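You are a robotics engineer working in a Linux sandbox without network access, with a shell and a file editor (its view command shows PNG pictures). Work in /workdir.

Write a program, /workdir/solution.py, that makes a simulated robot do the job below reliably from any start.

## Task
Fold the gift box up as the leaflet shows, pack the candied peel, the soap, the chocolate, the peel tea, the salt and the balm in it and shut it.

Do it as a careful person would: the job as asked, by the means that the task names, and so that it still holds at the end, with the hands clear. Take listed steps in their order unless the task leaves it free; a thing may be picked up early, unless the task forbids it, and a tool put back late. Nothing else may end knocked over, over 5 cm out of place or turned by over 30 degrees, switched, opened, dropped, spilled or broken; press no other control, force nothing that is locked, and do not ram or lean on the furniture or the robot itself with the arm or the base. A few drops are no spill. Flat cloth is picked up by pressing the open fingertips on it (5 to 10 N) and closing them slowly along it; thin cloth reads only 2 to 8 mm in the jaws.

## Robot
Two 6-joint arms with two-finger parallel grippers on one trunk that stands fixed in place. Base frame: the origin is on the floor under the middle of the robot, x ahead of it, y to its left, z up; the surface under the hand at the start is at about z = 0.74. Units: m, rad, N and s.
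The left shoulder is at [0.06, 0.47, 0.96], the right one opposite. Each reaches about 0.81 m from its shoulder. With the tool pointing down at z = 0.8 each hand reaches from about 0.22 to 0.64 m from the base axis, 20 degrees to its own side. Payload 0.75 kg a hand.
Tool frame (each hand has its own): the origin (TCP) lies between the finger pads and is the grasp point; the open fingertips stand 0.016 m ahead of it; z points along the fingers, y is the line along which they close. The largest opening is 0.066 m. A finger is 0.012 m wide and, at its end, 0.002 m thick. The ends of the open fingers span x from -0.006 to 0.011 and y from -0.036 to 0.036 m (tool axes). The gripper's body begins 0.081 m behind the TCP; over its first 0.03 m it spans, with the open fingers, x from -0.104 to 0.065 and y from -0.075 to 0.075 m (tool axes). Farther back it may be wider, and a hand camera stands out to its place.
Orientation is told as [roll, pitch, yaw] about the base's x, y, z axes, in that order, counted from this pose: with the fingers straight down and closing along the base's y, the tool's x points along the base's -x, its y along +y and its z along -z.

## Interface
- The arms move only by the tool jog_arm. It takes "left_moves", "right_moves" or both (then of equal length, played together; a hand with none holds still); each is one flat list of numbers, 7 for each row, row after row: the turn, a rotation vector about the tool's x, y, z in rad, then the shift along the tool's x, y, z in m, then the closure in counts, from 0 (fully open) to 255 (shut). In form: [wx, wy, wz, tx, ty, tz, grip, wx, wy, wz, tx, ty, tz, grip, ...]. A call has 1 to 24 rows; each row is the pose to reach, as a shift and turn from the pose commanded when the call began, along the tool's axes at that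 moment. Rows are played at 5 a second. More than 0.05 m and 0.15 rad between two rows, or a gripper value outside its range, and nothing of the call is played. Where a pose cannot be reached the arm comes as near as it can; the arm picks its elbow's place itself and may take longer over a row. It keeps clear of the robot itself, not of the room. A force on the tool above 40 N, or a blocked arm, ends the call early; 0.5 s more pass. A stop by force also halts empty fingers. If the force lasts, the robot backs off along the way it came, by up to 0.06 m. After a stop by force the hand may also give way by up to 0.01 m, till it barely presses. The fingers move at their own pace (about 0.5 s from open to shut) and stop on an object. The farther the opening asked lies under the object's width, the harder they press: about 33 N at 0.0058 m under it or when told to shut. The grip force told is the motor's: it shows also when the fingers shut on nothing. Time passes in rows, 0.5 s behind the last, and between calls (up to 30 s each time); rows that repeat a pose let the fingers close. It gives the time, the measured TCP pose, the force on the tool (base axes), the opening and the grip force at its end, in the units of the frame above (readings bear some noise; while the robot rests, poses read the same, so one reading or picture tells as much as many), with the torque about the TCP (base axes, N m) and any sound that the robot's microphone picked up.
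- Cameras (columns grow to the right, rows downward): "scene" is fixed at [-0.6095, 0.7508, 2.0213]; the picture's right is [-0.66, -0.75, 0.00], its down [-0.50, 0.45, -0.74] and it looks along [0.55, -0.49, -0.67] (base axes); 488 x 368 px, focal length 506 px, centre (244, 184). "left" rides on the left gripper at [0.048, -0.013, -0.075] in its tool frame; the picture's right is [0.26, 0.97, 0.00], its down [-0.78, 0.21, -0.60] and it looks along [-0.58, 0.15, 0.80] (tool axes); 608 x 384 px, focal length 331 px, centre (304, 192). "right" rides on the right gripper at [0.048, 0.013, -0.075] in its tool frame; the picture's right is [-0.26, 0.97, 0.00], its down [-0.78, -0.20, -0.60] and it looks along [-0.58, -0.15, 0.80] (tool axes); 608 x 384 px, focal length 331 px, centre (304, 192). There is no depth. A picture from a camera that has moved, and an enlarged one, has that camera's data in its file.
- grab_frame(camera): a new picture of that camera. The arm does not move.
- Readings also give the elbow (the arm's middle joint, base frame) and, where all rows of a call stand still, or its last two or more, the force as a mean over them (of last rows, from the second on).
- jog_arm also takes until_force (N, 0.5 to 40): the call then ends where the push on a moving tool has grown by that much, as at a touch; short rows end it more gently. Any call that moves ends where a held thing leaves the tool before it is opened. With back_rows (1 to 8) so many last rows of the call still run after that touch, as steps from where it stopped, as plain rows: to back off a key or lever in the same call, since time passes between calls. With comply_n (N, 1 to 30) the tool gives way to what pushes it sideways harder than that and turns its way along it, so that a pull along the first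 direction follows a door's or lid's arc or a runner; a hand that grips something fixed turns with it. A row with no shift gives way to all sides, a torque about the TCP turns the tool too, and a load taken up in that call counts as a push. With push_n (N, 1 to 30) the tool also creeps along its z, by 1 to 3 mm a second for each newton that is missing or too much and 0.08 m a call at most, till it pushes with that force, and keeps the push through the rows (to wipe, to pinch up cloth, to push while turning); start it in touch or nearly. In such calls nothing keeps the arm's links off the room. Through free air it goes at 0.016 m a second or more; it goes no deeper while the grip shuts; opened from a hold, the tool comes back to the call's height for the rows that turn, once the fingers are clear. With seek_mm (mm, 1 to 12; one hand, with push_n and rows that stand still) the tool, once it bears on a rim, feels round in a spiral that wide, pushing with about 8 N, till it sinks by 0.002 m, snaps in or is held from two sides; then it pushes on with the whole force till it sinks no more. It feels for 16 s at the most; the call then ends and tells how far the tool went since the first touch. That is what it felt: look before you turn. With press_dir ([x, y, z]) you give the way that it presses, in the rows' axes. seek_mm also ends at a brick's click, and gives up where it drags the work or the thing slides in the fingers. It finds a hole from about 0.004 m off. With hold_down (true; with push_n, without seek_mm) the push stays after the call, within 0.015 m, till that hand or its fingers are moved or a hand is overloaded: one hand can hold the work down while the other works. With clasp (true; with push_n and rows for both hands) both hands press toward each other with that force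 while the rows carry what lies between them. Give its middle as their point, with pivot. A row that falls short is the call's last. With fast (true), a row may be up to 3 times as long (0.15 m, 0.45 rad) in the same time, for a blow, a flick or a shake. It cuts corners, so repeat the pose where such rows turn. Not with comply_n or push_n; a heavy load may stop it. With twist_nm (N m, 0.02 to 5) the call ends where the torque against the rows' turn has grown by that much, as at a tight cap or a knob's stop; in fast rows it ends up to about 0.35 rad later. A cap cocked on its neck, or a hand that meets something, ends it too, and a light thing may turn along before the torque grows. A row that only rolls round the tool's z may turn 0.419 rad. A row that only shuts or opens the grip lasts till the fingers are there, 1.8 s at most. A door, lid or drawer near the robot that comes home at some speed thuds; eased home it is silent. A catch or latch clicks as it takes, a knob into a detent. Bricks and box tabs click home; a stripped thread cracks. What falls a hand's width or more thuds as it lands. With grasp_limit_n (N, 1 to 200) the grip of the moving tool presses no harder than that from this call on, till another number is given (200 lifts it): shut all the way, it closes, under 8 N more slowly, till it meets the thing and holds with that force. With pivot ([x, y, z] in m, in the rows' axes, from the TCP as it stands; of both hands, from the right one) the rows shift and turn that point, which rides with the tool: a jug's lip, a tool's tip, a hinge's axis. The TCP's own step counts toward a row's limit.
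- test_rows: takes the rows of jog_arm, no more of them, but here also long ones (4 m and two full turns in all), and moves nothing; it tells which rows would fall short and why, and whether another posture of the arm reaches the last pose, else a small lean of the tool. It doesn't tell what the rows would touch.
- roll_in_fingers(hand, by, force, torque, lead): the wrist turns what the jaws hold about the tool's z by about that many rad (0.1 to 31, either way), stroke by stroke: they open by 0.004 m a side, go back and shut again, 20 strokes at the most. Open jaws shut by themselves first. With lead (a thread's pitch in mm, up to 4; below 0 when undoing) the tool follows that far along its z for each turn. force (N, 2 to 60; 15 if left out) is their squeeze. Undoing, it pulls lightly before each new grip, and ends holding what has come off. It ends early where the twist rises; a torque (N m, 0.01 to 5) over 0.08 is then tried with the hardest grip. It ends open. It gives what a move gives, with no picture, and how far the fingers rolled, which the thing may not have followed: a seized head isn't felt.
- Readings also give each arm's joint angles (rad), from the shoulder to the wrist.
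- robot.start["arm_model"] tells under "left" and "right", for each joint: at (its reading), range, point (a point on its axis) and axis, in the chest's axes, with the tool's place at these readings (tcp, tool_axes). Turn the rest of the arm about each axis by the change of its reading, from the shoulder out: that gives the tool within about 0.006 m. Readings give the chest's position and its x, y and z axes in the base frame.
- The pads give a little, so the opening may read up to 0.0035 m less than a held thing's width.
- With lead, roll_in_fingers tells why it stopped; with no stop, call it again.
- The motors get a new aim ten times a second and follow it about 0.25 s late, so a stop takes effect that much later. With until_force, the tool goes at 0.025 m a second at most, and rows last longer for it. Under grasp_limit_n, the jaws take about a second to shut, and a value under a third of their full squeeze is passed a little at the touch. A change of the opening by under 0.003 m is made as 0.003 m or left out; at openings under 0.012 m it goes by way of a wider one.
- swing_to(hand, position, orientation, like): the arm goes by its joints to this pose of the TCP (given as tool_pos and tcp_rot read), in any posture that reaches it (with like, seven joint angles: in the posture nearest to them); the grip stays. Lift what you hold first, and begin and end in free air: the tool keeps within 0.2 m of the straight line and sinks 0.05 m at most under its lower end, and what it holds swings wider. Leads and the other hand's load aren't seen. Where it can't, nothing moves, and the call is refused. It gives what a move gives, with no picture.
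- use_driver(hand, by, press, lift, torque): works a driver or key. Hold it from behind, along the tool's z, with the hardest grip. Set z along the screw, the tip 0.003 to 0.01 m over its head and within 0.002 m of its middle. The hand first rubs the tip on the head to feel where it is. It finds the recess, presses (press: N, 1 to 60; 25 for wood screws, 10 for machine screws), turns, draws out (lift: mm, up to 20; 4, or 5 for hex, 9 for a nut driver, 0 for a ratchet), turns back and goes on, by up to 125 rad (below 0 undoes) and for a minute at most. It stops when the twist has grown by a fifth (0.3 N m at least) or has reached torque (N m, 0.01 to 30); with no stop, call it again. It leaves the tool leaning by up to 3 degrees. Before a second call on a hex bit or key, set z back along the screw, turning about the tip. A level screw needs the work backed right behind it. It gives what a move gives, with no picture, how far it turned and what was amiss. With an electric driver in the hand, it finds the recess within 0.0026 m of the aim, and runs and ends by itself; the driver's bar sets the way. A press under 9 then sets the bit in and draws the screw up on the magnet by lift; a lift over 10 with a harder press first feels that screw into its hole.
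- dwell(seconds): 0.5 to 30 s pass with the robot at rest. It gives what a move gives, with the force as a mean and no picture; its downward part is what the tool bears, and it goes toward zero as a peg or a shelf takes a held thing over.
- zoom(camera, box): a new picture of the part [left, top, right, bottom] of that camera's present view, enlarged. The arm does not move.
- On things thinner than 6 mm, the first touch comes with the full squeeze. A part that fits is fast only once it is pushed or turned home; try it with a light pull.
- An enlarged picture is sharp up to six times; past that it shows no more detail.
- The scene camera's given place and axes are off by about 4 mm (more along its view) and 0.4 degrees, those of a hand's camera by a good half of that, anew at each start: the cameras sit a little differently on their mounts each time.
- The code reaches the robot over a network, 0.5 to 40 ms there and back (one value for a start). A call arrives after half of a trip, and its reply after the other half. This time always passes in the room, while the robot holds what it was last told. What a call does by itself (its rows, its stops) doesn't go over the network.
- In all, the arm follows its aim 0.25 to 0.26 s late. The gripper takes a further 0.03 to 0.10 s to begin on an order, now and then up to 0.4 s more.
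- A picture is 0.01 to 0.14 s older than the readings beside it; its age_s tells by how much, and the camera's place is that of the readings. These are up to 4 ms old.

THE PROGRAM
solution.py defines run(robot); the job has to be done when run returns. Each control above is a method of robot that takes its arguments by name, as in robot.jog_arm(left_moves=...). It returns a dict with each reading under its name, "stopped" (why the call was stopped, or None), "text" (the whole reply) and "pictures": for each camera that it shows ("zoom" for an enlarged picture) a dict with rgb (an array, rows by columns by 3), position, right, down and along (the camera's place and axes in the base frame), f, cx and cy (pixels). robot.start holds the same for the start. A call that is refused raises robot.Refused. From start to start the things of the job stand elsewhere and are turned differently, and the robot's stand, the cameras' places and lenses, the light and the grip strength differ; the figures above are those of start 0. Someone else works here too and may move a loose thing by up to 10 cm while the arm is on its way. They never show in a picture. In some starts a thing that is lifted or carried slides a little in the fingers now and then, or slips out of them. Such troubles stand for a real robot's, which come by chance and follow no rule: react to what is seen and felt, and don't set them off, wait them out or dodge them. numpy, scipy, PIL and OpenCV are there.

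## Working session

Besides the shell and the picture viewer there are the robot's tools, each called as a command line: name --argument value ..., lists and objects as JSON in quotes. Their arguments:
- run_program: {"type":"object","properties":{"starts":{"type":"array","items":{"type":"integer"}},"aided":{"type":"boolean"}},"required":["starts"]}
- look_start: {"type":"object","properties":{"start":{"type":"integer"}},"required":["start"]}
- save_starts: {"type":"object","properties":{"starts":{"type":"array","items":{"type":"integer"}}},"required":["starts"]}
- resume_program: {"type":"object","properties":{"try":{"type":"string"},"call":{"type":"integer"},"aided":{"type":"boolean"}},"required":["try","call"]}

Start 0 reads:
clock: 0.0
left_tool_pos: [0.3515, 0.0248, 0.9919]
left_tcp_rot: [0.019, 0.014, -0.007]
left_ft_force: [0.0, -0.1, 0.1]
left_ft_torque: [0.0, 0.02, 0.0]
left_grip_width: 0.066
left_gripper_force: 0.1
left_joint angles: [0.991, 0.707, 0.0, 0.724, 0.002, 1.737, 0.983]
left_elbow: [0.1921, 0.269, 1.1503]
right_tool_pos: [0.3679, -0.3286, 1.0628]
right_tcp_rot: [-0.007, 0.019, 0.002]
right_ft_force: [0.9, 1.1, 0.9]
right_ft_torque: [-0.03, 0.04, -0.03]
right_grip_width: 0.066
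right_gripper_force: 0.0
right_joint angles: [0.429, -0.054, 0.0, 1.627, 0.002, 1.592, 0.428]
right_elbow: [0.0991, -0.4519, 1.2629]
chest position: [0.0, 0.0002, 0.96]
chest axes: [[1.0, 0.0, 0.0], [0.0, 1.0, 0.0], [0.0, 0.0, 1.0]]
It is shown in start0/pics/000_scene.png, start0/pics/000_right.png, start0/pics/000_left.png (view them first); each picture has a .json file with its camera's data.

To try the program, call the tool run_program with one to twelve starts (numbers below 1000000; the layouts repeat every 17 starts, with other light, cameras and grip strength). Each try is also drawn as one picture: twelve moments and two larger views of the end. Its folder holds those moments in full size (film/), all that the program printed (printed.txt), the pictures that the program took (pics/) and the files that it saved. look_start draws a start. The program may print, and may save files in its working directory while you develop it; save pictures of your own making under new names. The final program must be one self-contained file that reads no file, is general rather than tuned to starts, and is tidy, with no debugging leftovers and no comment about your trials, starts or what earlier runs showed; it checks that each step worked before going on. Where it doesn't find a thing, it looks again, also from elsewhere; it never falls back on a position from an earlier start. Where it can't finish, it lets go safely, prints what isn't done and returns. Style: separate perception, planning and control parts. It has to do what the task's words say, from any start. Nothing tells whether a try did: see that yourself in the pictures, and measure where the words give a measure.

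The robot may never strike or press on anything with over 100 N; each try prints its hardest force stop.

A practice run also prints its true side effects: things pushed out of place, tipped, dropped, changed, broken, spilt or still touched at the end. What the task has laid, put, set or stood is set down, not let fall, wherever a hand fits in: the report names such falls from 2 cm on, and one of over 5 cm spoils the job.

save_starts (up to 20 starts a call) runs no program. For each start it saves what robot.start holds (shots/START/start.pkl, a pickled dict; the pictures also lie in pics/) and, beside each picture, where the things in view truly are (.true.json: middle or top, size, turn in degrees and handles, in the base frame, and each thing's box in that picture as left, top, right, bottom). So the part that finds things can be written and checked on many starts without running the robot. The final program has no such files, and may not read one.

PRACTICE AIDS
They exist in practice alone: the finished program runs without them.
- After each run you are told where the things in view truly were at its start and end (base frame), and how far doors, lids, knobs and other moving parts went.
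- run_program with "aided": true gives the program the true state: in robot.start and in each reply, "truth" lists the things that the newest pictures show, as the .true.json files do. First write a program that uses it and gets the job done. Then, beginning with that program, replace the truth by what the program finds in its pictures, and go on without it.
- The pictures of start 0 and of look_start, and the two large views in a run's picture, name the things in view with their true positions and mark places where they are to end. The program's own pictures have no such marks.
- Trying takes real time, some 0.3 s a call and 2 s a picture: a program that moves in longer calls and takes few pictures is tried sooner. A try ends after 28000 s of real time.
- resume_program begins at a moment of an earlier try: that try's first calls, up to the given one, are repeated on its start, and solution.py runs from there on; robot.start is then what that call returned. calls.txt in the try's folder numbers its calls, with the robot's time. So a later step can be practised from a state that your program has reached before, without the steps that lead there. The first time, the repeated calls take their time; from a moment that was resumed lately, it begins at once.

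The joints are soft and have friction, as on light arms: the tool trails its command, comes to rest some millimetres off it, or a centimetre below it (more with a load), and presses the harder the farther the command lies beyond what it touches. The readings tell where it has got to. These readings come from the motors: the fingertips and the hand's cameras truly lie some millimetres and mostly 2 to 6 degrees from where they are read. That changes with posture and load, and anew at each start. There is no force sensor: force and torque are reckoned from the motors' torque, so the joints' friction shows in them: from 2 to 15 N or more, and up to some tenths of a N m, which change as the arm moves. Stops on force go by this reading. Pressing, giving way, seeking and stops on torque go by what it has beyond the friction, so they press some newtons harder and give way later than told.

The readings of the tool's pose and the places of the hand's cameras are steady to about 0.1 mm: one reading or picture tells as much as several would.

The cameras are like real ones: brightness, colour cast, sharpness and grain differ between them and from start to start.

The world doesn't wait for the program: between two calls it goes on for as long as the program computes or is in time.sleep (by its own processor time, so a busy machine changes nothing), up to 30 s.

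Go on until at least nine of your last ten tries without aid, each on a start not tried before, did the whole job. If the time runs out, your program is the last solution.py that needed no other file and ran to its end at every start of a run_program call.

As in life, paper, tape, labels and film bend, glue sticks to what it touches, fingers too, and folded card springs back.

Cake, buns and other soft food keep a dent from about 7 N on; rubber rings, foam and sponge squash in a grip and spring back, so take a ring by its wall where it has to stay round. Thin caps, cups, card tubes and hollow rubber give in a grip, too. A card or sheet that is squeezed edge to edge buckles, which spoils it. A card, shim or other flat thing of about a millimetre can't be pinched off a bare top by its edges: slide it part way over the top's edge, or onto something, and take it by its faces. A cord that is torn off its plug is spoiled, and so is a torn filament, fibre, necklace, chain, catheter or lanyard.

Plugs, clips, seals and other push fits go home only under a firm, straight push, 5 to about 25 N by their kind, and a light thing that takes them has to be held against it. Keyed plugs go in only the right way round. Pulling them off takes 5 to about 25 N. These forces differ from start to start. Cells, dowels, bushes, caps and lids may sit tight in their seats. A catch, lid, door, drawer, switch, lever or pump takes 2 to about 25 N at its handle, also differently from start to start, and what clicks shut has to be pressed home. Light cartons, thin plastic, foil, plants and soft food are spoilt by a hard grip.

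```bash
cd /workdir; ls -laR . | head -50; cat start0/pics/*.json; nproc; free -g; python3 -c "import cv2, scipy, numpy; print(cv2.__version__, scipy.__version__, numpy.__version__)"
```

```text
.:
total 16
drwxr-xr-x  4 agent agent 4096 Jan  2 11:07 .
drwxr-xr-x 22 root  root  4096 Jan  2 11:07 ..
drwxr-xr-x  2 agent agent 4096 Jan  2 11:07 pics
drwxr-xr-x  3 agent agent 4096 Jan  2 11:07 start0

./pics:
total 8
drwxr-xr-x 2 agent agent 4096 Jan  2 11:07 .
drwxr-xr-x 4 agent agent 4096 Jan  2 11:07 ..

./start0:
total 12
drwxr-xr-x 3 agent agent 4096 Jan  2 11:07 .
drwxr-xr-x 4 agent agent 4096 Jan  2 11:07 ..
drwxr-xr-x 2 agent agent 4096 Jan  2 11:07 pics

./start0/pics:
total 840
drwxr-xr-x 2 agent agent   4096 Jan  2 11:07 .
drwxr-xr-x 3 agent agent   4096 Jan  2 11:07 ..
-rw-r--r-- 1 agent agent    197 Jan  1  1970 000_left.json
-rw-r--r-- 1 agent agent 301982 Jan  1  1970 000_left.png
-rw-r--r-- 1 agent agent    200 Jan  1  1970 000_right.json
-rw-r--r-- 1 agent agent 260073 Jan  1  1970 000_right.png
-rw-r--r-- 1 agent agent    200 Jan  1  1970 000_scene.json
-rw-r--r-- 1 agent agent 273344 Jan  1  1970 000_scene.png
{"position": [0.3044, 0.0114, 1.0671], "right": [-0.2479, 0.9685, 0.0224], "down": [0.7858, 0.1875, 0.5894], "along": [0.5667, 0.1637, -0.8075], "f": 331.0, "cx": 304.0, "cy": 192.0, "age_s": 0.08}{"position": [0.3217, -0.3174, 1.1386], "right": [0.2554, 0.9667, -0.0134], "down": [0.7871, -0.1998, 0.5835], "along": [0.5614, -0.1596, -0.812], "f": 331.0, "cx": 304.0, "cy": 192.0, "age_s": 0.091}{"position": [-0.6095, 0.7508, 2.0213], "right": [-0.6629, -0.7487, 0.0], "down": [-0.5028, 0.4452, -0.7409], "along": [0.5547, -0.4912, -0.6716], "f": 505.5, "cx": 244.0, "cy": 184.0, "age_s": 0.084}2
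               total        used        free      shared  buff/cache   available
Mem:               3           0           3           0           0           3
Swap:              0           0           0
4.12.0 1.16.1 2.3.5
```

View /workdir/start0/pics/000_scene.png

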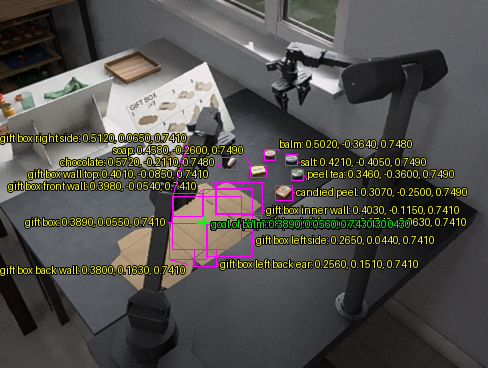

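View /workdir/start0/pics/000_left.png

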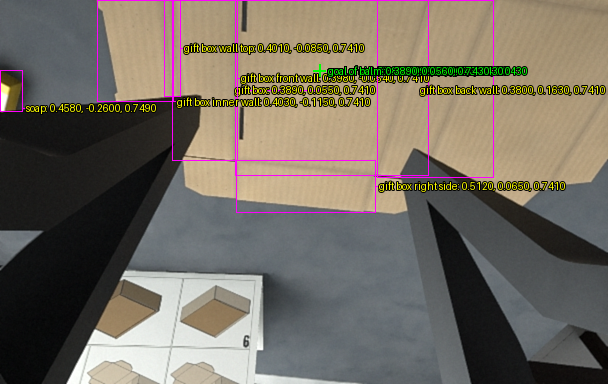

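View /workdir/start0/pics/000_right.png

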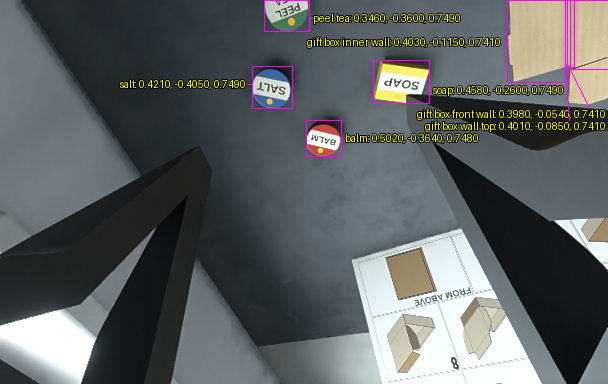

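save_starts --starts '[0,1,2,3,4,5,6,7,8,9,10,11,12,13,14,15,16]'

```text
shots/0: start.pkl, pics/000_scene.true.json, pics/000_right.true.json, pics/000_left.true.json
shots/1: start.pkl, pics/000_scene.true.json, pics/000_right.true.json, pics/000_left.true.json
shots/2: start.pkl, pics/000_scene.true.json, pics/000_right.true.json, pics/000_left.true.json
shots/3: start.pkl, pics/000_scene.true.json, pics/000_right.true.json, pics/000_left.true.json
shots/4: start.pkl, pics/000_scene.true.json, pics/000_right.true.json, pics/000_left.true.json
shots/5: start.pkl, pics/000_scene.true.json, pics/000_right.true.json, pics/000_left.true.json
shots/6: start.pkl, pics/000_scene.true.json, pics/000_right.true.json, pics/000_left.true.json
shots/7: start.pkl, pics/000_scene.true.json, pics/000_right.true.json, pics/000_left.true.json
shots/8: start.pkl, pics/000_scene.true.json, pics/000_right.true.json, pics/000_left.true.json
shots/9: start.pkl, pics/000_scene.true.json, pics/000_right.true.json, pics/000_left.true.json
shots/10: start.pkl, pics/000_scene.true.json, pics/000_right.true.json, pics/000_left.true.json
shots/11: start.pkl, pics/000_scene.true.json, pics/000_right.true.json, pics/000_left.true.json
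shots/12: start.pkl, pics/000_scene.true.json, pics/000_right.true.json, pics/000_left.true.json
shots/13: start.pkl, pics/000_scene.true.json, pics/000_right.true.json, pics/000_left.true.json
shots/14: start.pkl, pics/000_scene.true.json, pics/000_right.true.json, pics/000_left.true.json
shots/15: start.pkl, pics/000_scene.true.json, pics/000_right.true.json, pics/000_left.true.json
shots/16: start.pkl, pics/000_scene.true.json, pics/000_right.true.json, pics/000_left.true.json
```

```bash
cd /workdir; ls -R shots/0; cat shots/0/pics/000_scene.true.json; echo; python3 -c "
import pickle
s=pickle.load(open('shots/0/start.pkl','rb'))
for k,v in s.items():
    if k=='pictures':
        for c,p in v.items(): print(c,{a:(b.shape if hasattr(b,'shape') and a=='rgb' else b) for a,b in p.items()})
    else: print(k,repr(v))
"
```

```text
shots/0:
pics
start.pkl

shots/0/pics:
000_left.json
000_left.png
000_left.true.json
000_right.json
000_right.png
000_right.true.json
000_scene.json
000_scene.png
000_scene.true.json
{"time_s": 0.0, "things": [{"name": "gift box", "centre": [0.389, 0.055, 0.741], "size": [0.193, 0.163, 0.003], "yaw": 5.0, "tilt": 0, "foot_top_z": [0.74, 0.743], "box": [172, 196, 241, 249]}, {"name": "candied peel", "centre": [0.307, -0.25, 0.749], "size": [0.052, 0.042, 0.018], "yaw": -78.0, "tilt": 0, "foot_top_z": [0.74, 0.758], "box": [275, 185, 292, 200]}, {"name": "gift box inside", "top": [0.389, 0.056, 0.743], "size": [0.166, 0.126], "yaw": 5.0}, {"name": "soap", "centre": [0.458, -0.26, 0.749], "size": [0.052, 0.04, 0.018], "yaw": -114.0, "tilt": 0, "foot_top_z": [0.74, 0.758], "box": [250, 165, 266, 177]}, {"name": "chocolate", "centre": [0.572, -0.211, 0.748], "size": [0.052, 0.042, 0.017], "yaw": -71.0, "tilt": 0, "foot_top_z": [0.74, 0.757], "box":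 [221, 157, 237, 169]}, {"name": "peel tea", "centre": [0.346, -0.36, 0.749], "size": [0.046, 0.046, 0.018], "yaw": -88.0, "tilt": 0, "foot_top_z": [0.74, 0.758], "box": [291, 169, 303, 180]}, {"name": "salt", "centre": [0.421, -0.405, 0.749], "size": [0.046, 0.046, 0.018], "yaw": -118.0, "tilt": 0, "foot_top_z": [0.74, 0.758], "box": [285, 154, 297, 165]}, {"name": "balm", "centre": [0.502, -0.364, 0.748], "size": [0.044, 0.044, 0.017], "yaw": -120.0, "tilt": 0, "foot_top_z": [0.74, 0.757], "box": [264, 149, 275, 160]}, {"name": "gift box left side", "centre": [0.265, 0.044, 0.741], "moves": "turns", "axis": [-0.08, 1.0, 0.0], "pivot": [0.293, 0.046, 0.741], "now": -0.0, "shut_open": [90.0, 0.0], "box": [207, 224, 252, 256]}, {"name": "gift box front wall", "centre": [0.398, -0.054, 0.741], "moves": "turns", "axis": [-1.0, -0.08, 0.0], "pivot": [0.396, -0.027, 0.741], "now": -0.0, "shut_open": [90.0, 0.0], "box": [203, 189, 252, 223]}, {"name": "gift box left front ear", "centre": [0.274, -0.063, 0.741], "handles": [[0.287, -0.085, 0.741]], "moves": "turns", "axis": [-1.0, -0.08, 0.0], "pivot": [0.271, -0.034, 0.741], "now": -0.0, "shut_open": [90.0, 0.0], "box": [241, 215, 261, 231]}, {"name": "gift box wall top", "centre": [0.401, -0.085, 0.741], "moves": "turns", "axis": [-1.0, -0.08, 0.0], "pivot": [0.4, -0.082, 0.741], "now": -0.0, "shut_open": [90.0, 0.0], "box": [215, 188, 252, 214]}, {"name": "gift box back wall", "centre": [0.38, 0.163, 0.741], "moves": "turns", "axis": [1.0, 0.08, 0.0], "pivot": [0.382, 0.136, 0.741], "now": -0.0, "shut_open": [90.0, 0.0], "box": [169, 223, 206, 259]}, {"name": "gift box inner wall", "centre": [0.403, -0.115, 0.741], "handles": [[0.405, -0.134, 0.741]], "moves": "turns", "axis": [-1.0, -0.08, 0.0], "pivot": [0.401, -0.088, 0.741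], "now": -0.0, "shut_open": [90.0, 0.0], "box": [216, 182, 262, 213]}, {"name": "gift box left back ear", "centre": [0.256, 0.151, 0.741], "handles": [[0.265, 0.175, 0.741]], "moves": "turns", "axis": [1.0, 0.08, 0.0], "pivot": [0.258, 0.122, 0.741], "now": 0.0, "shut_open": [90.0, 0.0], "box": [194, 249, 216, 266]}, {"name": "gift box right side", "centre": [0.512, 0.065, 0.741], "moves": "turns", "axis": [0.08, -1.0, 0.0], "pivot": [0.485, 0.063, 0.741], "now": 0.0, "shut_open": [90.0, 0.0], "box": [173, 193, 202, 216]}]}
stopped None
text 'clock: 0.0\nleft_tool_pos: [0.3515, 0.0248, 0.9919]\nleft_tcp_rot: [0.019, 0.014, -0.007]\nleft_ft_force: [0.0, -0.1, 0.1]\nleft_ft_torque: [0.0, 0.02, 0.0]\nleft_grip_width: 0.066\nleft_gripper_force: 0.1\nleft_joint angles: [0.991, 0.707, 0.0, 0.724, 0.002, 1.737, 0.983]\nleft_elbow: [0.1921, 0.269, 1.1503]\nright_tool_pos: [0.3679, -0.3286, 1.0628]\nright_tcp_rot: [-0.007, 0.019, 0.002]\nright_ft_force: [0.9, 1.1, 0.9]\nright_ft_torque: [-0.03, 0.04, -0.03]\nright_grip_width: 0.066\nright_gripper_force: 0.0\nright_joint angles: [0.429, -0.054, 0.0, 1.627, 0.002, 1.592, 0.428]\nright_elbow: [0.0991, -0.4519, 1.2629]\nchest position: [0.0, 0.0002, 0.96]\nchest axes: [[1.0, 0.0, 0.0], [0.0, 1.0, 0.0], [0.0, 0.0, 1.0]]'
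clock 0.0
left_tool_pos [0.3515, 0.0248, 0.9919]
left_tcp_rot [0.019, 0.014, -0.007]
left_ft_force [0.0, -0.1, 0.1]
left_ft_torque [0.0, 0.02, 0.0]
left_grip_width 0.066
left_gripper_force 0.1
left_joint angles [0.991, 0.707, 0.0, 0.724, 0.002, 1.737, 0.983]
left_elbow [0.1921, 0.269, 1.1503]
right_tool_pos [0.3679, -0.3286, 1.0628]
right_tcp_rot [-0.007, 0.019, 0.002]
right_ft_force [0.9, 1.1, 0.9]
right_ft_torque [-0.03, 0.04, -0.03]
right_grip_width 0.066
right_gripper_force 0.0
right_joint angles [0.429, -0.054, 0.0, 1.627, 0.002, 1.592, 0.428]
right_elbow [0.0991, -0.4519, 1.2629]
chest position [0.0, 0.0002, 0.96]
chest axes [[1.0, 0.0, 0.0], [0.0, 1.0, 0.0], [0.0, 0.0, 1.0]]
scene {'position': array([-0.6095,  0.7508,  2.0213]), 'right': array([-0.6629, -0.7487,  0.    ]), 'down': array([-0.5028,  0.4452, -0.7409]), 'along': array([ 0.5547, -0.4912, -0.6716]), 'f': 505.5, 'cx': 244.0, 'cy': 184.0, 'age_s': 0.084, 'rgb': (368, 488, 3)}
right {'position': array([ 0.3217, -0.3174,  1.1386]), 'right': array([ 0.2554,  0.9667, -0.0134]), 'down': array([ 0.7871, -0.1998,  0.5835]), 'along': array([ 0.5614, -0.1596, -0.812 ]), 'f': 331.0, 'cx': 304.0, 'cy': 192.0, 'age_s': 0.091, 'rgb': (384, 608, 3)}
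left {'position': array([0.3044, 0.0114, 1.0671]), 'right': array([-0.2479,  0.9685,  0.0224]), 'down': array([0.7858, 0.1875, 0.5894]), 'along': array([ 0.5667,  0.1637, -0.8075]), 'f': 331.0, 'cx': 304.0, 'cy': 192.0, 'age_s': 0.08, 'rgb': (384, 608, 3)}
arm_model {'left': {'at': [0.99047, 0.70599, 0.0, 0.72501, 0.00175, 1.73573, 0.98349], 'range': [[-3.05433, 3.05433], [-1.81514, 1.22173], [0.0, 0.0], [0.03491, 3.10669], [-3.05433, 3.05433], [-1.8326, 2.19911], [-3.05433, 3.05433]], 'point': [[0.06, 0.47, -0.0481], [0.06, 0.47, 0.0], [0.06, 0.47, 0.0], [0.1916, 0.2693, 0.1896], [0.3001, 0.1037, 0.2175], [0.3544, 0.0209, 0.2314], [0.3528, 0.023, 0.1267]], 'axis': [[0.0, 0.0, -1.0], [0.8363, 0.5482, 0.0], [0.0, 0.0, 0.0], [0.8363, 0.5482, 0.0], [-0.5429, 0.8282, -0.1393], [0.8365, 0.548, -0.0018], [0.0153, -0.0201, 0.9997]], 'slides': [False, False, False, False, False, False, False], 'tcp': [0.3514, 0.0249, 0.0318], 'tool_axes': [[-0.9999, 0.0064, 0.0147], [0.0067, 0.9998, 0.02], [-0.0146, 0.0201, -0.9997]]}, 'right': {'at': [0.42987, -0.05445, 0.0, 1.6263, 0.00157, 1.59174, 0.42673], 'range': [[-3.05433, 3.05433], [-1.81514, 1.22173], [0.0, 0.0], [0.03491, 3.10669], [-3.05433, 3.05433], [-1.8326, 2.19911], [-3.05433, 3.05433]], 'point': [[0.06, -0.47, -0.048], [0.06, -0.47, 0.0], [0.06, -0.47, 0.0], [0.0992, -0.452, 0.3028], [0.281, -0.3687, 0.3026], [0.3719, -0.327, 0.3025], [0.3698, -0.3278, 0.1977]], 'axis': [[0.0, 0.0, 1.0], [-0.4167, 0.909, 0.0], [0.0, 0.0, 0.0], [-0.4167, 0.909, 0.0], [0.909, 0.4167, -0.0011], [-0.4167, 0.909, 0.0015], [-0.0207, -0.0079, -0.9998]], 'slides': [False, False, False, False, False, False, False], 'tcp': [0.3679, -0.3286, 0.1028], 'tool_axes': [[-0.9998, -0.0022, 0.0199], [-0.0023, 1.0, -0.0078], [-0.0199, -0.0078, -0.9998]]}}
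```

```bash
cd /workdir; python3 -c "
import json
for i in range(17):
    d={}
    for c in ['scene','left','right']:
        for t in json.load(open(f'shots/{i}/pics/000_{c}.true.json'))['things']:
            d[t['name']]=t
    print('---',i)
    for n,t in d.items():
        if 'moves' in t: continue
        print('  ',n,t.get('centre',t.get('top')),t['size'],t['yaw'])
    print('   parts',[n[9:] for n,t in d.items() if 'moves' in t])
"
python3 -c "
from PIL import Image
W=Image.new('RGB',(488*4,368*3))
for i in range(12):
    W.paste(Image.open(f'shots/{i}/pics/000_scene.png'),((i%4)*488,(i//4)*368))
W.save('m_scene.png')
"
```

```text
--- 0
   gift box [0.389, 0.055, 0.741] [0.193, 0.163, 0.003] 5.0
   candied peel [0.307, -0.25, 0.749] [0.052, 0.042, 0.018] -78.0
   gift box inside [0.389, 0.056, 0.743] [0.166, 0.126] 5.0
   soap [0.458, -0.26, 0.749] [0.052, 0.04, 0.018] -114.0
   chocolate [0.572, -0.211, 0.748] [0.052, 0.042, 0.017] -71.0
   peel tea [0.346, -0.36, 0.749] [0.046, 0.046, 0.018] -88.0
   salt [0.421, -0.405, 0.749] [0.046, 0.046, 0.018] -118.0
   balm [0.502, -0.364, 0.748] [0.044, 0.044, 0.017] -120.0
   parts ['left side', 'front wall', 'left front ear', 'wall top', 'back wall', 'inner wall', 'left back ear', 'right side']
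--- 1
   gift box [0.421, 0.021, 0.741] [0.193, 0.163, 0.003] 11.0
   candied peel [0.346, -0.233, 0.749] [0.052, 0.042, 0.018] -97.0
   gift box inside [0.421, 0.022, 0.743] [0.166, 0.126] 11.0
   soap [0.449, -0.249, 0.749] [0.052, 0.04, 0.018] -114.0
   chocolate [0.554, -0.25, 0.748] [0.052, 0.042, 0.017] -62.0
   peel tea [0.351, -0.367, 0.749] [0.046, 0.046, 0.018] -64.0
   salt [0.451, -0.364, 0.749] [0.046, 0.046, 0.018] -63.0
   balm [0.546, -0.335, 0.748] [0.044, 0.044, 0.017] -86.0
   parts ['left side', 'left front ear', 'left back ear', 'front wall', 'back wall', 'wall top', 'inner wall', 'left lid wing']
--- 2
   gift box [0.44, 0.025, 0.741] [0.193, 0.163, 0.003] -17.0
   candied peel [0.309, -0.199, 0.749] [0.052, 0.042, 0.018] -111.0
   gift box inside [0.44, 0.027, 0.743] [0.166, 0.126] -17.0
   soap [0.463, -0.271, 0.749] [0.052, 0.04, 0.018] -102.0
   chocolate [0.562, -0.198, 0.748] [0.052, 0.042, 0.017] -105.0
   peel tea [0.315, -0.298, 0.749] [0.046, 0.046, 0.018] -112.0
   salt [0.437, -0.386, 0.749] [0.046, 0.046, 0.018] -81.0
   balm [0.535, -0.369, 0.748] [0.044, 0.044, 0.017] -60.0
   parts ['left front ear', 'left side', 'front wall', 'wall top', 'left back ear', 'inner wall', 'back wall', 'right front ear']
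--- 3
   gift box [0.419, 0.076, 0.741] [0.193, 0.163, 0.003] -19.0
   candied peel [0.336, -0.234, 0.749] [0.052, 0.042, 0.018] -115.0
   gift box inside [0.42, 0.078, 0.743] [0.166, 0.126] -19.0
   soap [0.477, -0.219, 0.749] [0.052, 0.04, 0.018] -124.0
   chocolate [0.555, -0.181, 0.748] [0.052, 0.042, 0.017] -68.0
   peel tea [0.368, -0.338, 0.749] [0.046, 0.046, 0.018] -103.0
   salt [0.475, -0.369, 0.749] [0.046, 0.046, 0.018] -107.0
   balm [0.556, -0.395, 0.748] [0.044, 0.044, 0.017] -84.0
   parts ['front wall', 'wall top', 'inner wall', 'left front ear', 'left side', 'right front ear', 'right side', 'back wall']
--- 4
   gift box [0.423, 0.055, 0.741] [0.193, 0.163, 0.003] 22.0
   candied peel [0.307, -0.187, 0.749] [0.052, 0.042, 0.018] -95.0
   gift box inside [0.422, 0.057, 0.743] [0.166, 0.126] 22.0
   soap [0.443, -0.245, 0.749] [0.052, 0.04, 0.018] -67.0
   chocolate [0.544, -0.182, 0.748] [0.052, 0.042, 0.017] -108.0
   peel tea [0.327, -0.365, 0.749] [0.046, 0.046, 0.018] -91.0
   salt [0.472, -0.333, 0.749] [0.046, 0.046, 0.018] -110.0
   balm [0.607, -0.383, 0.748] [0.044, 0.044, 0.017] -98.0
   parts ['left side', 'left back ear', 'back wall', 'left front ear', 'front wall', 'wall top', 'right side', 'inner wall']
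--- 5
   gift box [0.437, 0.055, 0.741] [0.193, 0.163, 0.003] -17.0
   candied peel [0.417, -0.326, 0.749] [0.052, 0.042, 0.018] -83.0
   gift box inside [0.437, 0.056, 0.743] [0.166, 0.126] -17.0
   soap [0.416, -0.241, 0.749] [0.052, 0.04, 0.018] -87.0
   chocolate [0.527, -0.213, 0.748] [0.052, 0.042, 0.017] -124.0
   peel tea [0.304, -0.327, 0.749] [0.046, 0.046, 0.018] -110.0
   salt [0.482, -0.343, 0.749] [0.046, 0.046, 0.018] -89.0
   balm [0.474, -0.428, 0.748] [0.044, 0.044, 0.017] -95.0
   parts ['left front ear', 'left side', 'front wall', 'wall top', 'inner wall', 'left back ear', 'back wall', 'right front ear']
--- 6
   gift box [0.462, 0.044, 0.741] [0.193, 0.163, 0.003] 3.0
   candied peel [0.327, -0.249, 0.749] [0.052, 0.042, 0.018] -100.0
   gift box inside [0.462, 0.046, 0.743] [0.166, 0.126] 3.0
   soap [0.422, -0.281, 0.749] [0.052, 0.04, 0.018] -116.0
   chocolate [0.522, -0.21, 0.748] [0.052, 0.042, 0.017] -70.0
   peel tea [0.313, -0.406, 0.749] [0.046, 0.046, 0.018] -65.0
   salt [0.478, -0.36, 0.749] [0.046, 0.046, 0.018] -120.0
   balm [0.564, -0.335, 0.748] [0.044, 0.044, 0.017] -72.0
   parts ['left side', 'left front ear', 'left back ear', 'front wall', 'wall top', 'back wall', 'inner wall', 'left lid wing']
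--- 7
   gift box [0.458, 0.067, 0.741] [0.193, 0.163, 0.003] 0.0
   candied peel [0.298, -0.204, 0.749] [0.052, 0.042, 0.018] -103.0
   gift box inside [0.458, 0.069, 0.743] [0.166, 0.126] 0.0
   soap [0.438, -0.287, 0.749] [0.052, 0.04, 0.018] -113.0
   chocolate [0.573, -0.278, 0.748] [0.052, 0.042, 0.017] -107.0
   peel tea [0.328, -0.335, 0.749] [0.046, 0.046, 0.018] -109.0
   salt [0.45, -0.369, 0.749] [0.046, 0.046, 0.018] -99.0
   balm [0.543, -0.412, 0.748] [0.044, 0.044, 0.017] -53.0
   parts ['left side', 'left front ear', 'front wall', 'wall top', 'left back ear', 'inner wall', 'back wall', 'right side']
--- 8
   gift box [0.42, 0.064, 0.741] [0.193, 0.163, 0.003] 25.0
   candied peel [0.322, -0.166, 0.749] [0.052, 0.042, 0.018] -49.0
   gift box inside [0.419, 0.066, 0.743] [0.166, 0.126] 25.0
   soap [0.422, -0.227, 0.749] [0.052, 0.04, 0.018] -117.0
   chocolate [0.535, -0.246, 0.748] [0.052, 0.042, 0.017] -99.0
   peel tea [0.304, -0.289, 0.749] [0.046, 0.046, 0.018] -80.0
   salt [0.431, -0.378, 0.749] [0.046, 0.046, 0.018] -131.0
   balm [0.665, -0.231, 0.748] [0.044, 0.044, 0.017] -74.0
   parts ['left side', 'left back ear', 'left front ear', 'back wall', 'front wall', 'wall top', 'inner wall', 'right side']
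--- 9
   gift box [0.442, 0.071, 0.741] [0.193, 0.163, 0.003] 15.0
   candied peel [0.345, -0.164, 0.749] [0.052, 0.042, 0.018] -108.0
   gift box inside [0.442, 0.073, 0.743] [0.166, 0.126] 15.0
   soap [0.423, -0.224, 0.749] [0.052, 0.04, 0.018] -83.0
   chocolate [0.505, -0.253, 0.748] [0.052, 0.042, 0.017] -48.0
   peel tea [0.316, -0.251, 0.749] [0.046, 0.046, 0.018] -110.0
   salt [0.44, -0.331, 0.749] [0.046, 0.046, 0.018] -97.0
   balm [0.534, -0.349, 0.748] [0.044, 0.044, 0.017] -82.0
   parts ['left side', 'left front ear', 'left back ear', 'front wall', 'wall top', 'inner wall', 'back wall', 'left lid wing']
--- 10
   gift box [0.428, 0.044, 0.741] [0.193, 0.163, 0.003] -16.0
   candied peel [0.308, -0.198, 0.749] [0.052, 0.042, 0.018] -66.0
   gift box inside [0.428, 0.045, 0.743] [0.166, 0.126] -16.0
   soap [0.424, -0.257, 0.749] [0.052, 0.04, 0.018] -59.0
   chocolate [0.573, -0.305, 0.748] [0.052, 0.042, 0.017] -68.0
   peel tea [0.324, -0.322, 0.749] [0.046, 0.046, 0.018] -48.0
   salt [0.442, -0.396, 0.749] [0.046, 0.046, 0.018] -65.0
   balm [0.574, -0.399, 0.748] [0.044, 0.044, 0.017] -69.0
   parts ['left front ear', 'left side', 'front wall', 'wall top', 'inner wall', 'left back ear', 'right front ear', 'back wall']
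--- 11
   gift box [0.399, 0.06, 0.741] [0.193, 0.163, 0.003] 14.0
   candied peel [0.353, -0.23, 0.749] [0.052, 0.042, 0.018] -71.0
   gift box inside [0.398, 0.061, 0.743] [0.166, 0.126] 14.0
   soap [0.479, -0.242, 0.749] [0.052, 0.04, 0.018] -123.0
   chocolate [0.572, -0.156, 0.748] [0.052, 0.042, 0.017] -77.0
   peel tea [0.299, -0.372, 0.749] [0.046, 0.046, 0.018] -97.0
   salt [0.419, -0.365, 0.749] [0.046, 0.046, 0.018] -114.0
   balm [0.607, -0.331, 0.748] [0.044, 0.044, 0.017] -76.0
   parts ['left side', 'left front ear', 'left back ear', 'front wall', 'wall top', 'back wall', 'inner wall', 'left lid wing']
--- 12
   gift box [0.421, 0.048, 0.741] [0.193, 0.163, 0.003] 34.0
   candied peel [0.304, -0.248, 0.749] [0.052, 0.042, 0.018] -97.0
   gift box inside [0.42, 0.049, 0.743] [0.166, 0.126] 34.0
   soap [0.474, -0.271, 0.749] [0.052, 0.04, 0.018] -92.0
   chocolate [0.569, -0.226, 0.748] [0.052, 0.042, 0.017] -63.0
   peel tea [0.312, -0.329, 0.749] [0.046, 0.046, 0.018] -111.0
   salt [0.436, -0.361, 0.749] [0.046, 0.046, 0.018] -113.0
   balm [0.533, -0.36, 0.748] [0.044, 0.044, 0.017] -56.0
   parts ['left side', 'left back ear', 'left front ear', 'back wall', 'left lid wing', 'front wall', 'wall top', 'lid']
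--- 13
   gift box [0.395, 0.057, 0.741] [0.193, 0.163, 0.003] -19.0
   candied peel [0.309, -0.191, 0.749] [0.052, 0.042, 0.018] -110.0
   gift box inside [0.396, 0.059, 0.743] [0.166, 0.126] -19.0
   soap [0.437, -0.241, 0.749] [0.052, 0.04, 0.018] -74.0
   chocolate [0.509, -0.238, 0.748] [0.052, 0.042, 0.017] -64.0
   peel tea [0.384, -0.36, 0.749] [0.046, 0.046, 0.018] -59.0
   salt [0.473, -0.399, 0.749] [0.046, 0.046, 0.018] -68.0
   balm [0.543, -0.327, 0.748] [0.044, 0.044, 0.017] -88.0
   parts ['left front ear', 'front wall', 'left side', 'wall top', 'inner wall', 'left back ear', 'back wall', 'right front ear']
--- 14
   gift box [0.449, 0.036, 0.741] [0.193, 0.163, 0.003] 6.0
   candied peel [0.337, -0.272, 0.749] [0.052, 0.042, 0.018] -93.0
   gift box inside [0.449, 0.038, 0.743] [0.166, 0.126] 6.0
   soap [0.433, -0.247, 0.749] [0.052, 0.04, 0.018] -82.0
   chocolate [0.549, -0.245, 0.748] [0.052, 0.042, 0.017] -107.0
   peel tea [0.297, -0.384, 0.749] [0.046, 0.046, 0.018] -77.0
   salt [0.418, -0.355, 0.749] [0.046, 0.046, 0.018] -74.0
   balm [0.594, -0.359, 0.748] [0.044, 0.044, 0.017] -74.0
   parts ['left side', 'left front ear', 'left back ear', 'front wall', 'wall top', 'back wall', 'inner wall', 'left lid wing']
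--- 15
   gift box [0.409, 0.053, 0.741] [0.193, 0.163, 0.003] -34.0
   candied peel [0.326, -0.24, 0.749] [0.052, 0.042, 0.018] -54.0
   gift box inside [0.41, 0.054, 0.743] [0.166, 0.126] -34.0
   soap [0.411, -0.225, 0.749] [0.052, 0.04, 0.018] -84.0
   chocolate [0.552, -0.191, 0.748] [0.052, 0.042, 0.017] -80.0
   peel tea [0.384, -0.332, 0.749] [0.046, 0.046, 0.018] -71.0
   salt [0.457, -0.362, 0.749] [0.046, 0.046, 0.018] -79.0
   balm [0.539, -0.351, 0.748] [0.044, 0.044, 0.017] -91.0
   parts ['front wall', 'left side', 'left front ear', 'wall top', 'inner wall', 'back wall', 'left back ear', 'right side']
--- 16
   gift box [0.45, 0.056, 0.741] [0.193, 0.163, 0.003] -10.0
   candied peel [0.372, -0.277, 0.749] [0.052, 0.042, 0.018] -108.0
   gift box inside [0.45, 0.058, 0.743] [0.166, 0.126] -10.0
   soap [0.462, -0.286, 0.749] [0.052, 0.04, 0.018] -101.0
   chocolate [0.545, -0.204, 0.748] [0.052, 0.042, 0.017] -91.0
   peel tea [0.298, -0.327, 0.749] [0.046, 0.046, 0.018] -92.0
   salt [0.442, -0.394, 0.749] [0.046, 0.046, 0.018] -105.0
   balm [0.617, -0.294, 0.748] [0.044, 0.044, 0.017] -106.0
   parts ['left front ear', 'left side', 'front wall', 'wall top', 'inner wall', 'left back ear', 'back wall', 'right front ear']
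```

View /workdir/m_scene.png

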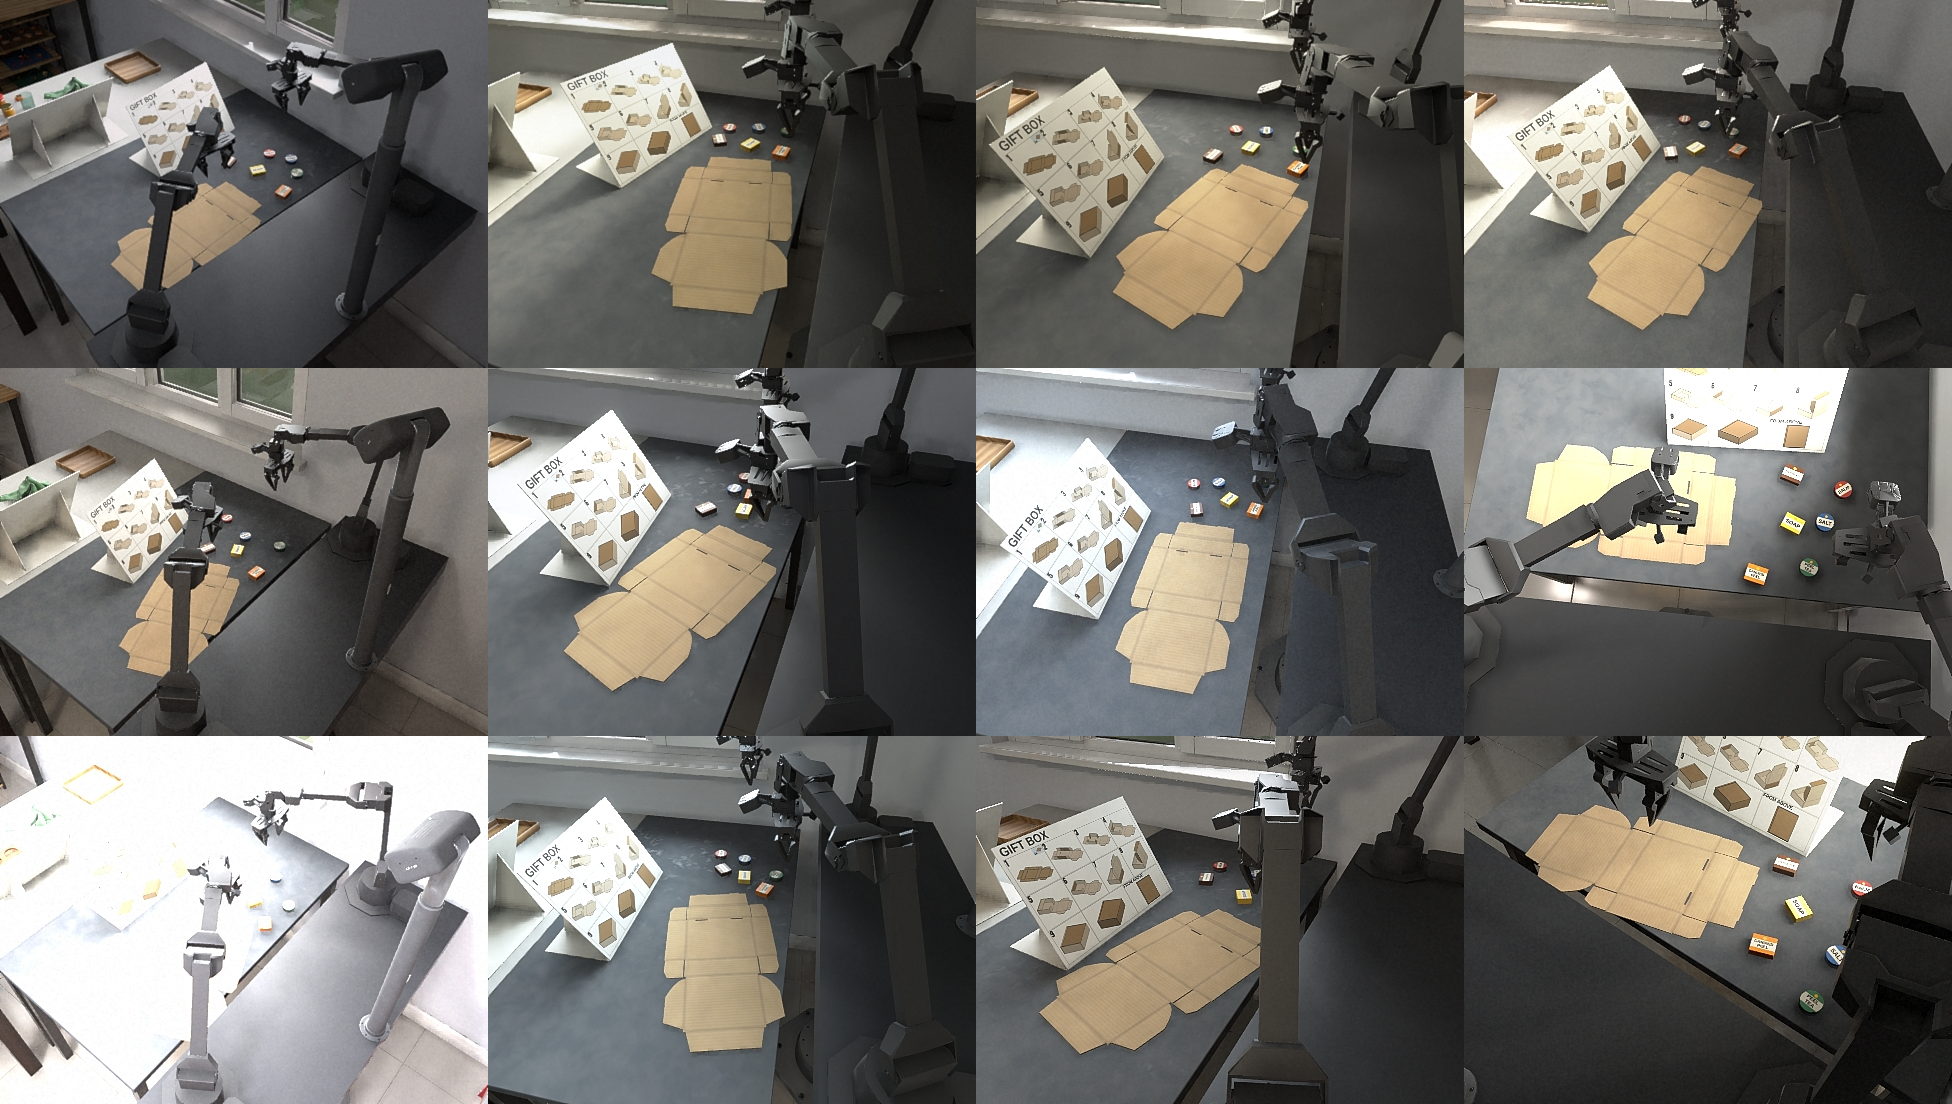

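```bash
cd /workdir; cat > solution.py <<'EOF'
import numpy as np
def run(robot):
    r = robot.zoom(camera="scene", box=[65,35,235,195]); print(r['text']); print({k:v for k,v in r['pictures']['zoom'].items() if k!='rgb'}, r['pictures']['zoom']['rgb'].shape)
    robot.zoom(camera="scene", box=[70,40,155,105])
    robot.zoom(camera="scene", box=[130,40,215,105])
    robot.zoom(camera="scene", box=[80,90,165,155])
    robot.zoom(camera="scene", box=[140,80,225,145])
    robot.zoom(camera="scene", box=[100,125,185,190])
    robot.zoom(camera="scene", box=[150,145,320,325])
    print([m for m in dir(robot) if not m.startswith('_')])
    for k,v in robot.start.items():
        if k=='truth':
            for t in v: print(t)
EOF
```

```text
(no output)
```

run_program --starts '[1]' --aided true

```text
start 1: the program ran to its end; ended at 0 s after 7 calls; force stops 0; side effects: none; picture: runs/002_start1/film.png
truly, at the start (base frame, m): gift box middle [0.421, 0.021, 0.741], turned 11.0 degrees; candied peel middle [0.346, -0.233, 0.749], turned -97.0 degrees; gift box inside top [0.421, 0.022, 0.743], turned 11.0 degrees; soap middle [0.449, -0.249, 0.749], turned -114.0 degrees; chocolate middle [0.554, -0.25, 0.748], turned -62.0 degrees; peel tea middle [0.351, -0.367, 0.749], turned -64.0 degrees; salt middle [0.451, -0.364, 0.749], turned -63.0 degrees; balm middle [0.546, -0.335, 0.748], turned -86.0 degrees; gift box left side middle [0.299, -0.003, 0.741], turned to 0.0 degrees (shut 90.0, open 0.0); gift box left front ear middle [0.32, -0.109, 0.741], turned to -0.0 degrees (shut 90.0, open 0.0); gift box left back ear middle [0.279, 0.103, 0.741], turned to 0.0 degrees (shut 90.0, open 0.0); gift box front wall middle [0.442, -0.087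, 0.741], turned to -0.0 degrees (shut 90.0, open 0.0); gift box back wall middle [0.4, 0.128, 0.741], turned to -0.0 degrees (shut 90.0, open 0.0); gift box wall top middle [0.448, -0.117, 0.741], turned to -0.0 degrees (shut 90.0, open 0.0); gift box inner wall middle [0.453, -0.147, 0.741], turned to -0.0 degrees (shut 90.0, open 0.0); gift box left lid wing middle [0.269, 0.212, 0.741], turned to 0.0 degrees (shut 90.0, open 0.0)
truly, at the end (base frame, m): gift box middle [0.421, 0.021, 0.741], turned 11.0 degrees; candied peel middle [0.346, -0.233, 0.749], turned -97.0 degrees; gift box inside top [0.421, 0.022, 0.743], turned 11.0 degrees; soap middle [0.449, -0.249, 0.749], turned -114.0 degrees; chocolate middle [0.554, -0.25, 0.748], turned -62.0 degrees; peel tea middle [0.351, -0.367, 0.749], turned -64.0 degrees; salt middle [0.451, -0.364, 0.749], turned -63.0 degrees; balm middle [0.546, -0.335, 0.748], turned -86.0 degrees; gift box left side middle [0.299, -0.003, 0.741], turned to 0.0 degrees (shut 90.0, open 0.0); gift box left front ear middle [0.32, -0.109, 0.741], turned to -0.0 degrees (shut 90.0, open 0.0); gift box left back ear middle [0.279, 0.103, 0.741], turned to 0.0 degrees (shut 90.0, open 0.0); gift box front wall middle [0.442, -0.087, 0.741], turned to -0.0 degrees (shut 90.0, open 0.0); gift box back wall middle [0.4, 0.128, 0.741], turned to -0.0 degrees (shut 90.0, open 0.0); gift box wall top middle [0.448, -0.117, 0.741], turned to -0.0 degrees (shut 90.0, open 0.0); gift box inner wall middle [0.453, -0.147, 0.741], turned to -0.0 degrees (shut 90.0, open 0.0); gift box left lid wing middle [0.269, 0.212, 0.741], turned to 0.0 degrees (shut 90.0, open 0.0)
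truly, parts that move: gift box left side turns from 90 (shut) to 0 (open) degrees: 0 at the start, 0 to 0 on the way, 0 at the end; gift box left front ear turns from 90 (shut) to 0 (open) degrees: -0 at the start, -0 to -0 on the way, -0 at the end; gift box left back ear turns from 90 (shut) to 0 (open) degrees: 0 at the start, 0 to 0 on the way, 0 at the end; gift box front wall turns from 90 (shut) to 0 (open) degrees: -0 at the start, -0 to -0 on the way, -0 at the end; gift box back wall turns from 90 (shut) to 0 (open) degrees: -0 at the start, -0 to -0 on the way, -0 at the end; gift box wall top turns from 90 (shut) to 0 (open) degrees: -0 at the start, -0 to -0 on the way, -0 at the end; gift box inner wall turns from 90 (shut) to 0 (open) degrees: -0 at the start, -0 to -0 on the way, -0 at the end; gift box left lid wing turns from 90 (shut) to 0 (open) degrees: 0 at the start, 0 to 0 on the way, 0 at the end
.346, -0.233, 0.749], 'size': [0.052, 0.042, 0.018], 'yaw': -97.0, 'tilt': 0, 'foot_top_z': [0.74, 0.758]}
{'name': 'gift box inside', 'top': [0.421, 0.022, 0.743], 'size': [0.166, 0.126], 'yaw': 11.0}
{'name': 'soap', 'centre': [0.449, -0.249, 0.749], 'size': [0.052, 0.04, 0.018], 'yaw': -114.0, 'tilt': 0, 'foot_top_z': [0.74, 0.758]}
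{'name': 'chocolate', 'centre': [0.554, -0.25, 0.748], 'size': [0.052, 0.042, 0.017], 'yaw': -62.0, 'tilt': 0, 'foot_top_z': [0.74, 0.757]}
{'name': 'peel tea', 'centre': [0.351, -0.367, 0.749], 'size': [0.046, 0.046, 0.018], 'yaw': -64.0, 'tilt': 0, 'foot_top_z': [0.74, 0.758]}
{'name': 'salt', 'centre': [0.451, -0.364, 0.749], 'size': [0.046, 0.046, 0.018], 'yaw': -63.0, 'tilt': 0, 'foot_top_z': [0.74, 0.758]}
{'name': 'balm', 'centre': [0.546, -0.335, 0.748], 'size': [0.044, 0.044, 0.017], 'yaw': -86.0, 'tilt': 0, 'foot_top_z': [0.74, 0.757]}
{'name': 'gift box left side', 'centre': [0.299, -0.003, 0.741], 'moves': 'turns', 'axis': [-0.19, 0.98, 0.0], 'pivot': [0.326, 0.002, 0.741], 'now': 0.0, 'shut_open': [90.0, 0.0]}
{'name': 'gift box left front ear', 'centre': [0.32, -0.109, 0.741], 'handles': [[0.335, -0.129, 0.741]], 'moves': 'turns', 'axis': [-0.98, -0.19, 0.0], 'pivot': [0.314, -0.08, 0.741], 'now': -0.0, 'shut_open': [90.0, 0.0]}
{'name': 'gift box left back ear', 'centre': [0.279, 0.103, 0.741], 'handles': [[0.285, 0.127, 0.741]], 'moves': 'turns', 'axis': [0.98, 0.19, 0.0], 'pivot': [0.284, 0.074, 0.741], 'now': 0.0, 'shut_open': [90.0, 0.0]}
{'name': 'gift box front wall', 'centre': [0.442, -0.087, 0.741], 'moves': 'turns', 'axis': [-0.98, -0.19, 0.0], 'pivot': [0.437, -0.059, 0.741], 'now': -0.0, 'shut_open': [90.0, 0.0]}
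{'name': 'gift box back wall', 'centre': [0.4, 0.128, 0.741], 'moves': 'turns', 'axis': [0.98, 0.19, 0.0], 'pivot': [0.406, 0.101, 0.741], 'now': -0.0, 'shut_open': [90.0, 0.0]}
{'name': 'gift box wall top', 'centre': [0.448, -0.117, 0.741], 'moves': 'turns', 'axis': [-0.98, -0.19, 0.0], 'pivot': [0.447, -0.113, 0.741], 'now': -0.0, 'shut_open': [90.0, 0.0]}
{'name': 'gift box inner wall', 'centre': [0.453, -0.147, 0.741], 'handles': [[0.457, -0.166, 0.741]], 'moves': 'turns', 'axis': [-0.98, -0.19, 0.0], 'pivot': [0.448, -0.12, 0.741], 'now': -0.0, 'shut_open': [90.0, 0.0]}
{'name': 'gift box left lid wing', 'centre': [0.269, 0.212, 0.741], 'handles': [[0.249, 0.221, 0.741]], 'moves': 'turns', 'axis': [-0.19, 0.98, 0.0], 'pivot': [0.29, 0.213, 0.741], 'now': 0.0, 'shut_open': [90.0, 0.0]}
```

```bash
cd /workdir; ls -R runs/002_start1; head -c 2500 runs/002_start1/printed.txt; cat runs/002_start1/calls.txt
```

```text
runs/002_start1:
calls.txt
film
film.png
pics
printed.txt
solution.py

runs/002_start1/film:
00_0s.png
01_0s.png
02_0s.png
03_0s.png
04_0s.png
05_0s.png
06_0s.png
07_0s.png
08_0s.png
09_0s.png
10_0s.png
11_0s.png

runs/002_start1/pics:
000_left.json
000_left.png
000_right.json
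000_right.png
000_scene.json
000_scene.png
001_zoom.json
001_zoom.png
002_zoom.json
002_zoom.png
003_zoom.json
003_zoom.png
004_zoom.json
004_zoom.png
005_zoom.json
005_zoom.png
006_zoom.json
006_zoom.png
007_zoom.json
007_zoom.png
2.30 times; it has an f, cx and cy of its own
{'position': array([0.1898, 0.7357, 1.3425]), 'right': array([-0.9524, -0.305 ,  0.    ]), 'down': array([-0.1801,  0.5625, -0.8069]), 'along': array([ 0.2461, -0.7685, -0.5907]), 'f': 848.6, 'cx': 460.2, 'cy': 342.7, 'age_s': 0.07} (368, 488, 3)
['Refused', 'start']
{'name': 'gift box', 'centre': [0.421, 0.021, 0.741], 'size': [0.193, 0.163, 0.003], 'yaw': 11.0, 'tilt': 0, 'foot_top_z': [0.74, 0.743]}
{'name': 'candied peel', 'centre': [0.346, -0.233, 0.749], 'size': [0.052, 0.042, 0.018], 'yaw': -97.0, 'tilt': 0, 'foot_top_z': [0.74, 0.758]}
{'name': 'gift box inside', 'top': [0.421, 0.022, 0.743], 'size': [0.166, 0.126], 'yaw': 11.0}
{'name': 'soap', 'centre': [0.449, -0.249, 0.749], 'size': [0.052, 0.04, 0.018], 'yaw': -114.0, 'tilt': 0, 'foot_top_z': [0.74, 0.758]}
{'name': 'chocolate', 'centre': [0.554, -0.25, 0.748], 'size': [0.052, 0.042, 0.017], 'yaw': -62.0, 'tilt': 0, 'foot_top_z': [0.74, 0.757]}
{'name': 'peel tea', 'centre': [0.351, -0.367, 0.749], 'size': [0.046, 0.046, 0.018], 'yaw': -64.0, 'tilt': 0, 'foot_top_z': [0.74, 0.758]}
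{'name': 'salt', 'centre': [0.451, -0.364, 0.749], 'size': [0.046, 0.046, 0.018], 'yaw': -63.0, 'tilt': 0, 'foot_top_z': [0.74, 0.758]}
{'name': 'balm', 'centre': [0.546, -0.335, 0.748], 'size': [0.044, 0.044, 0.017], 'yaw': -86.0, 'tilt': 0, 'foot_top_z': [0.74, 0.757]}
{'name': 'gift box left side', 'centre': [0.299, -0.003, 0.741], 'moves': 'turns', 'axis': [-0.19, 0.98, 0.0], 'pivot': [0.326, 0.002, 0.741], 'now': 0.0, 'shut_open': [90.0, 0.0]}
{'name': 'gift box left front ear', 'centre': [0.32, -0.109, 0.741], 'handles': [[0.335, -0.129, 0.741]], 'moves': 'turns', 'axis': [-0.98, -0.19, 0.0], 'pivot': [0.314, -0.08, 0.741], 'now': -0.0, 'shut_open': [90.0, 0.0]}
{'name': 'gift box left back ear', 'centre': [0.279, 0.103, 0.741], 'handles': [[0.285, 0.127, 0.741]], 'moves': 'turns', 'axis': [0.98, 0.19, 0.0], 'pivot': [0.284, 0.074, 0.741], 'now': 0.0, 'shut_open': [90.0, 0.0]}
{'name': 'gift box front wall', 'centre': [0.442, -0.087, 0.741], 'moves': 'turns', 'axis': [-0.98, -0.19, 0.0], 'pivot': [0.437, -0.059, 0.741], 'now': -0.0, 'shut_open': [90.0, 0.0]}
{'name': 'gift box back wall', 'centre': [0.4, 0.128, 0.741], 'moves': 'turns', 'axis': [0.98, 0.19, 0.0], 'pivot': [0.406, 0.101, 0.741], 'now': -0.0, 'shut_open': [90.0, 0.0]}
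{'name': 'gift box wall top', 'centre': [0.448, -0.117, 0.741], 'moves': 'turns', 'axis': [-0.98, -0.19, 0.0], 'pivot': [0.447, -0.1131 0.0 s zoom
2 0.1 s zoom
3 0.1 s zoom
4 0.1 s zoom
5 0.2 s zoom
6 0.2 s zoom
7 0.2 s zoom
```

```bash
cd /workdir; python3 -c "
from PIL import Image
W=Image.new('RGB',(488*3,368*2))
for i in range(6):
    W.paste(Image.open(f'runs/002_start1/pics/00{i+1}_zoom.png'),((i%3)*488,(i//3)*368))
W.save('m.png')
"
```

```text
(no output)
```

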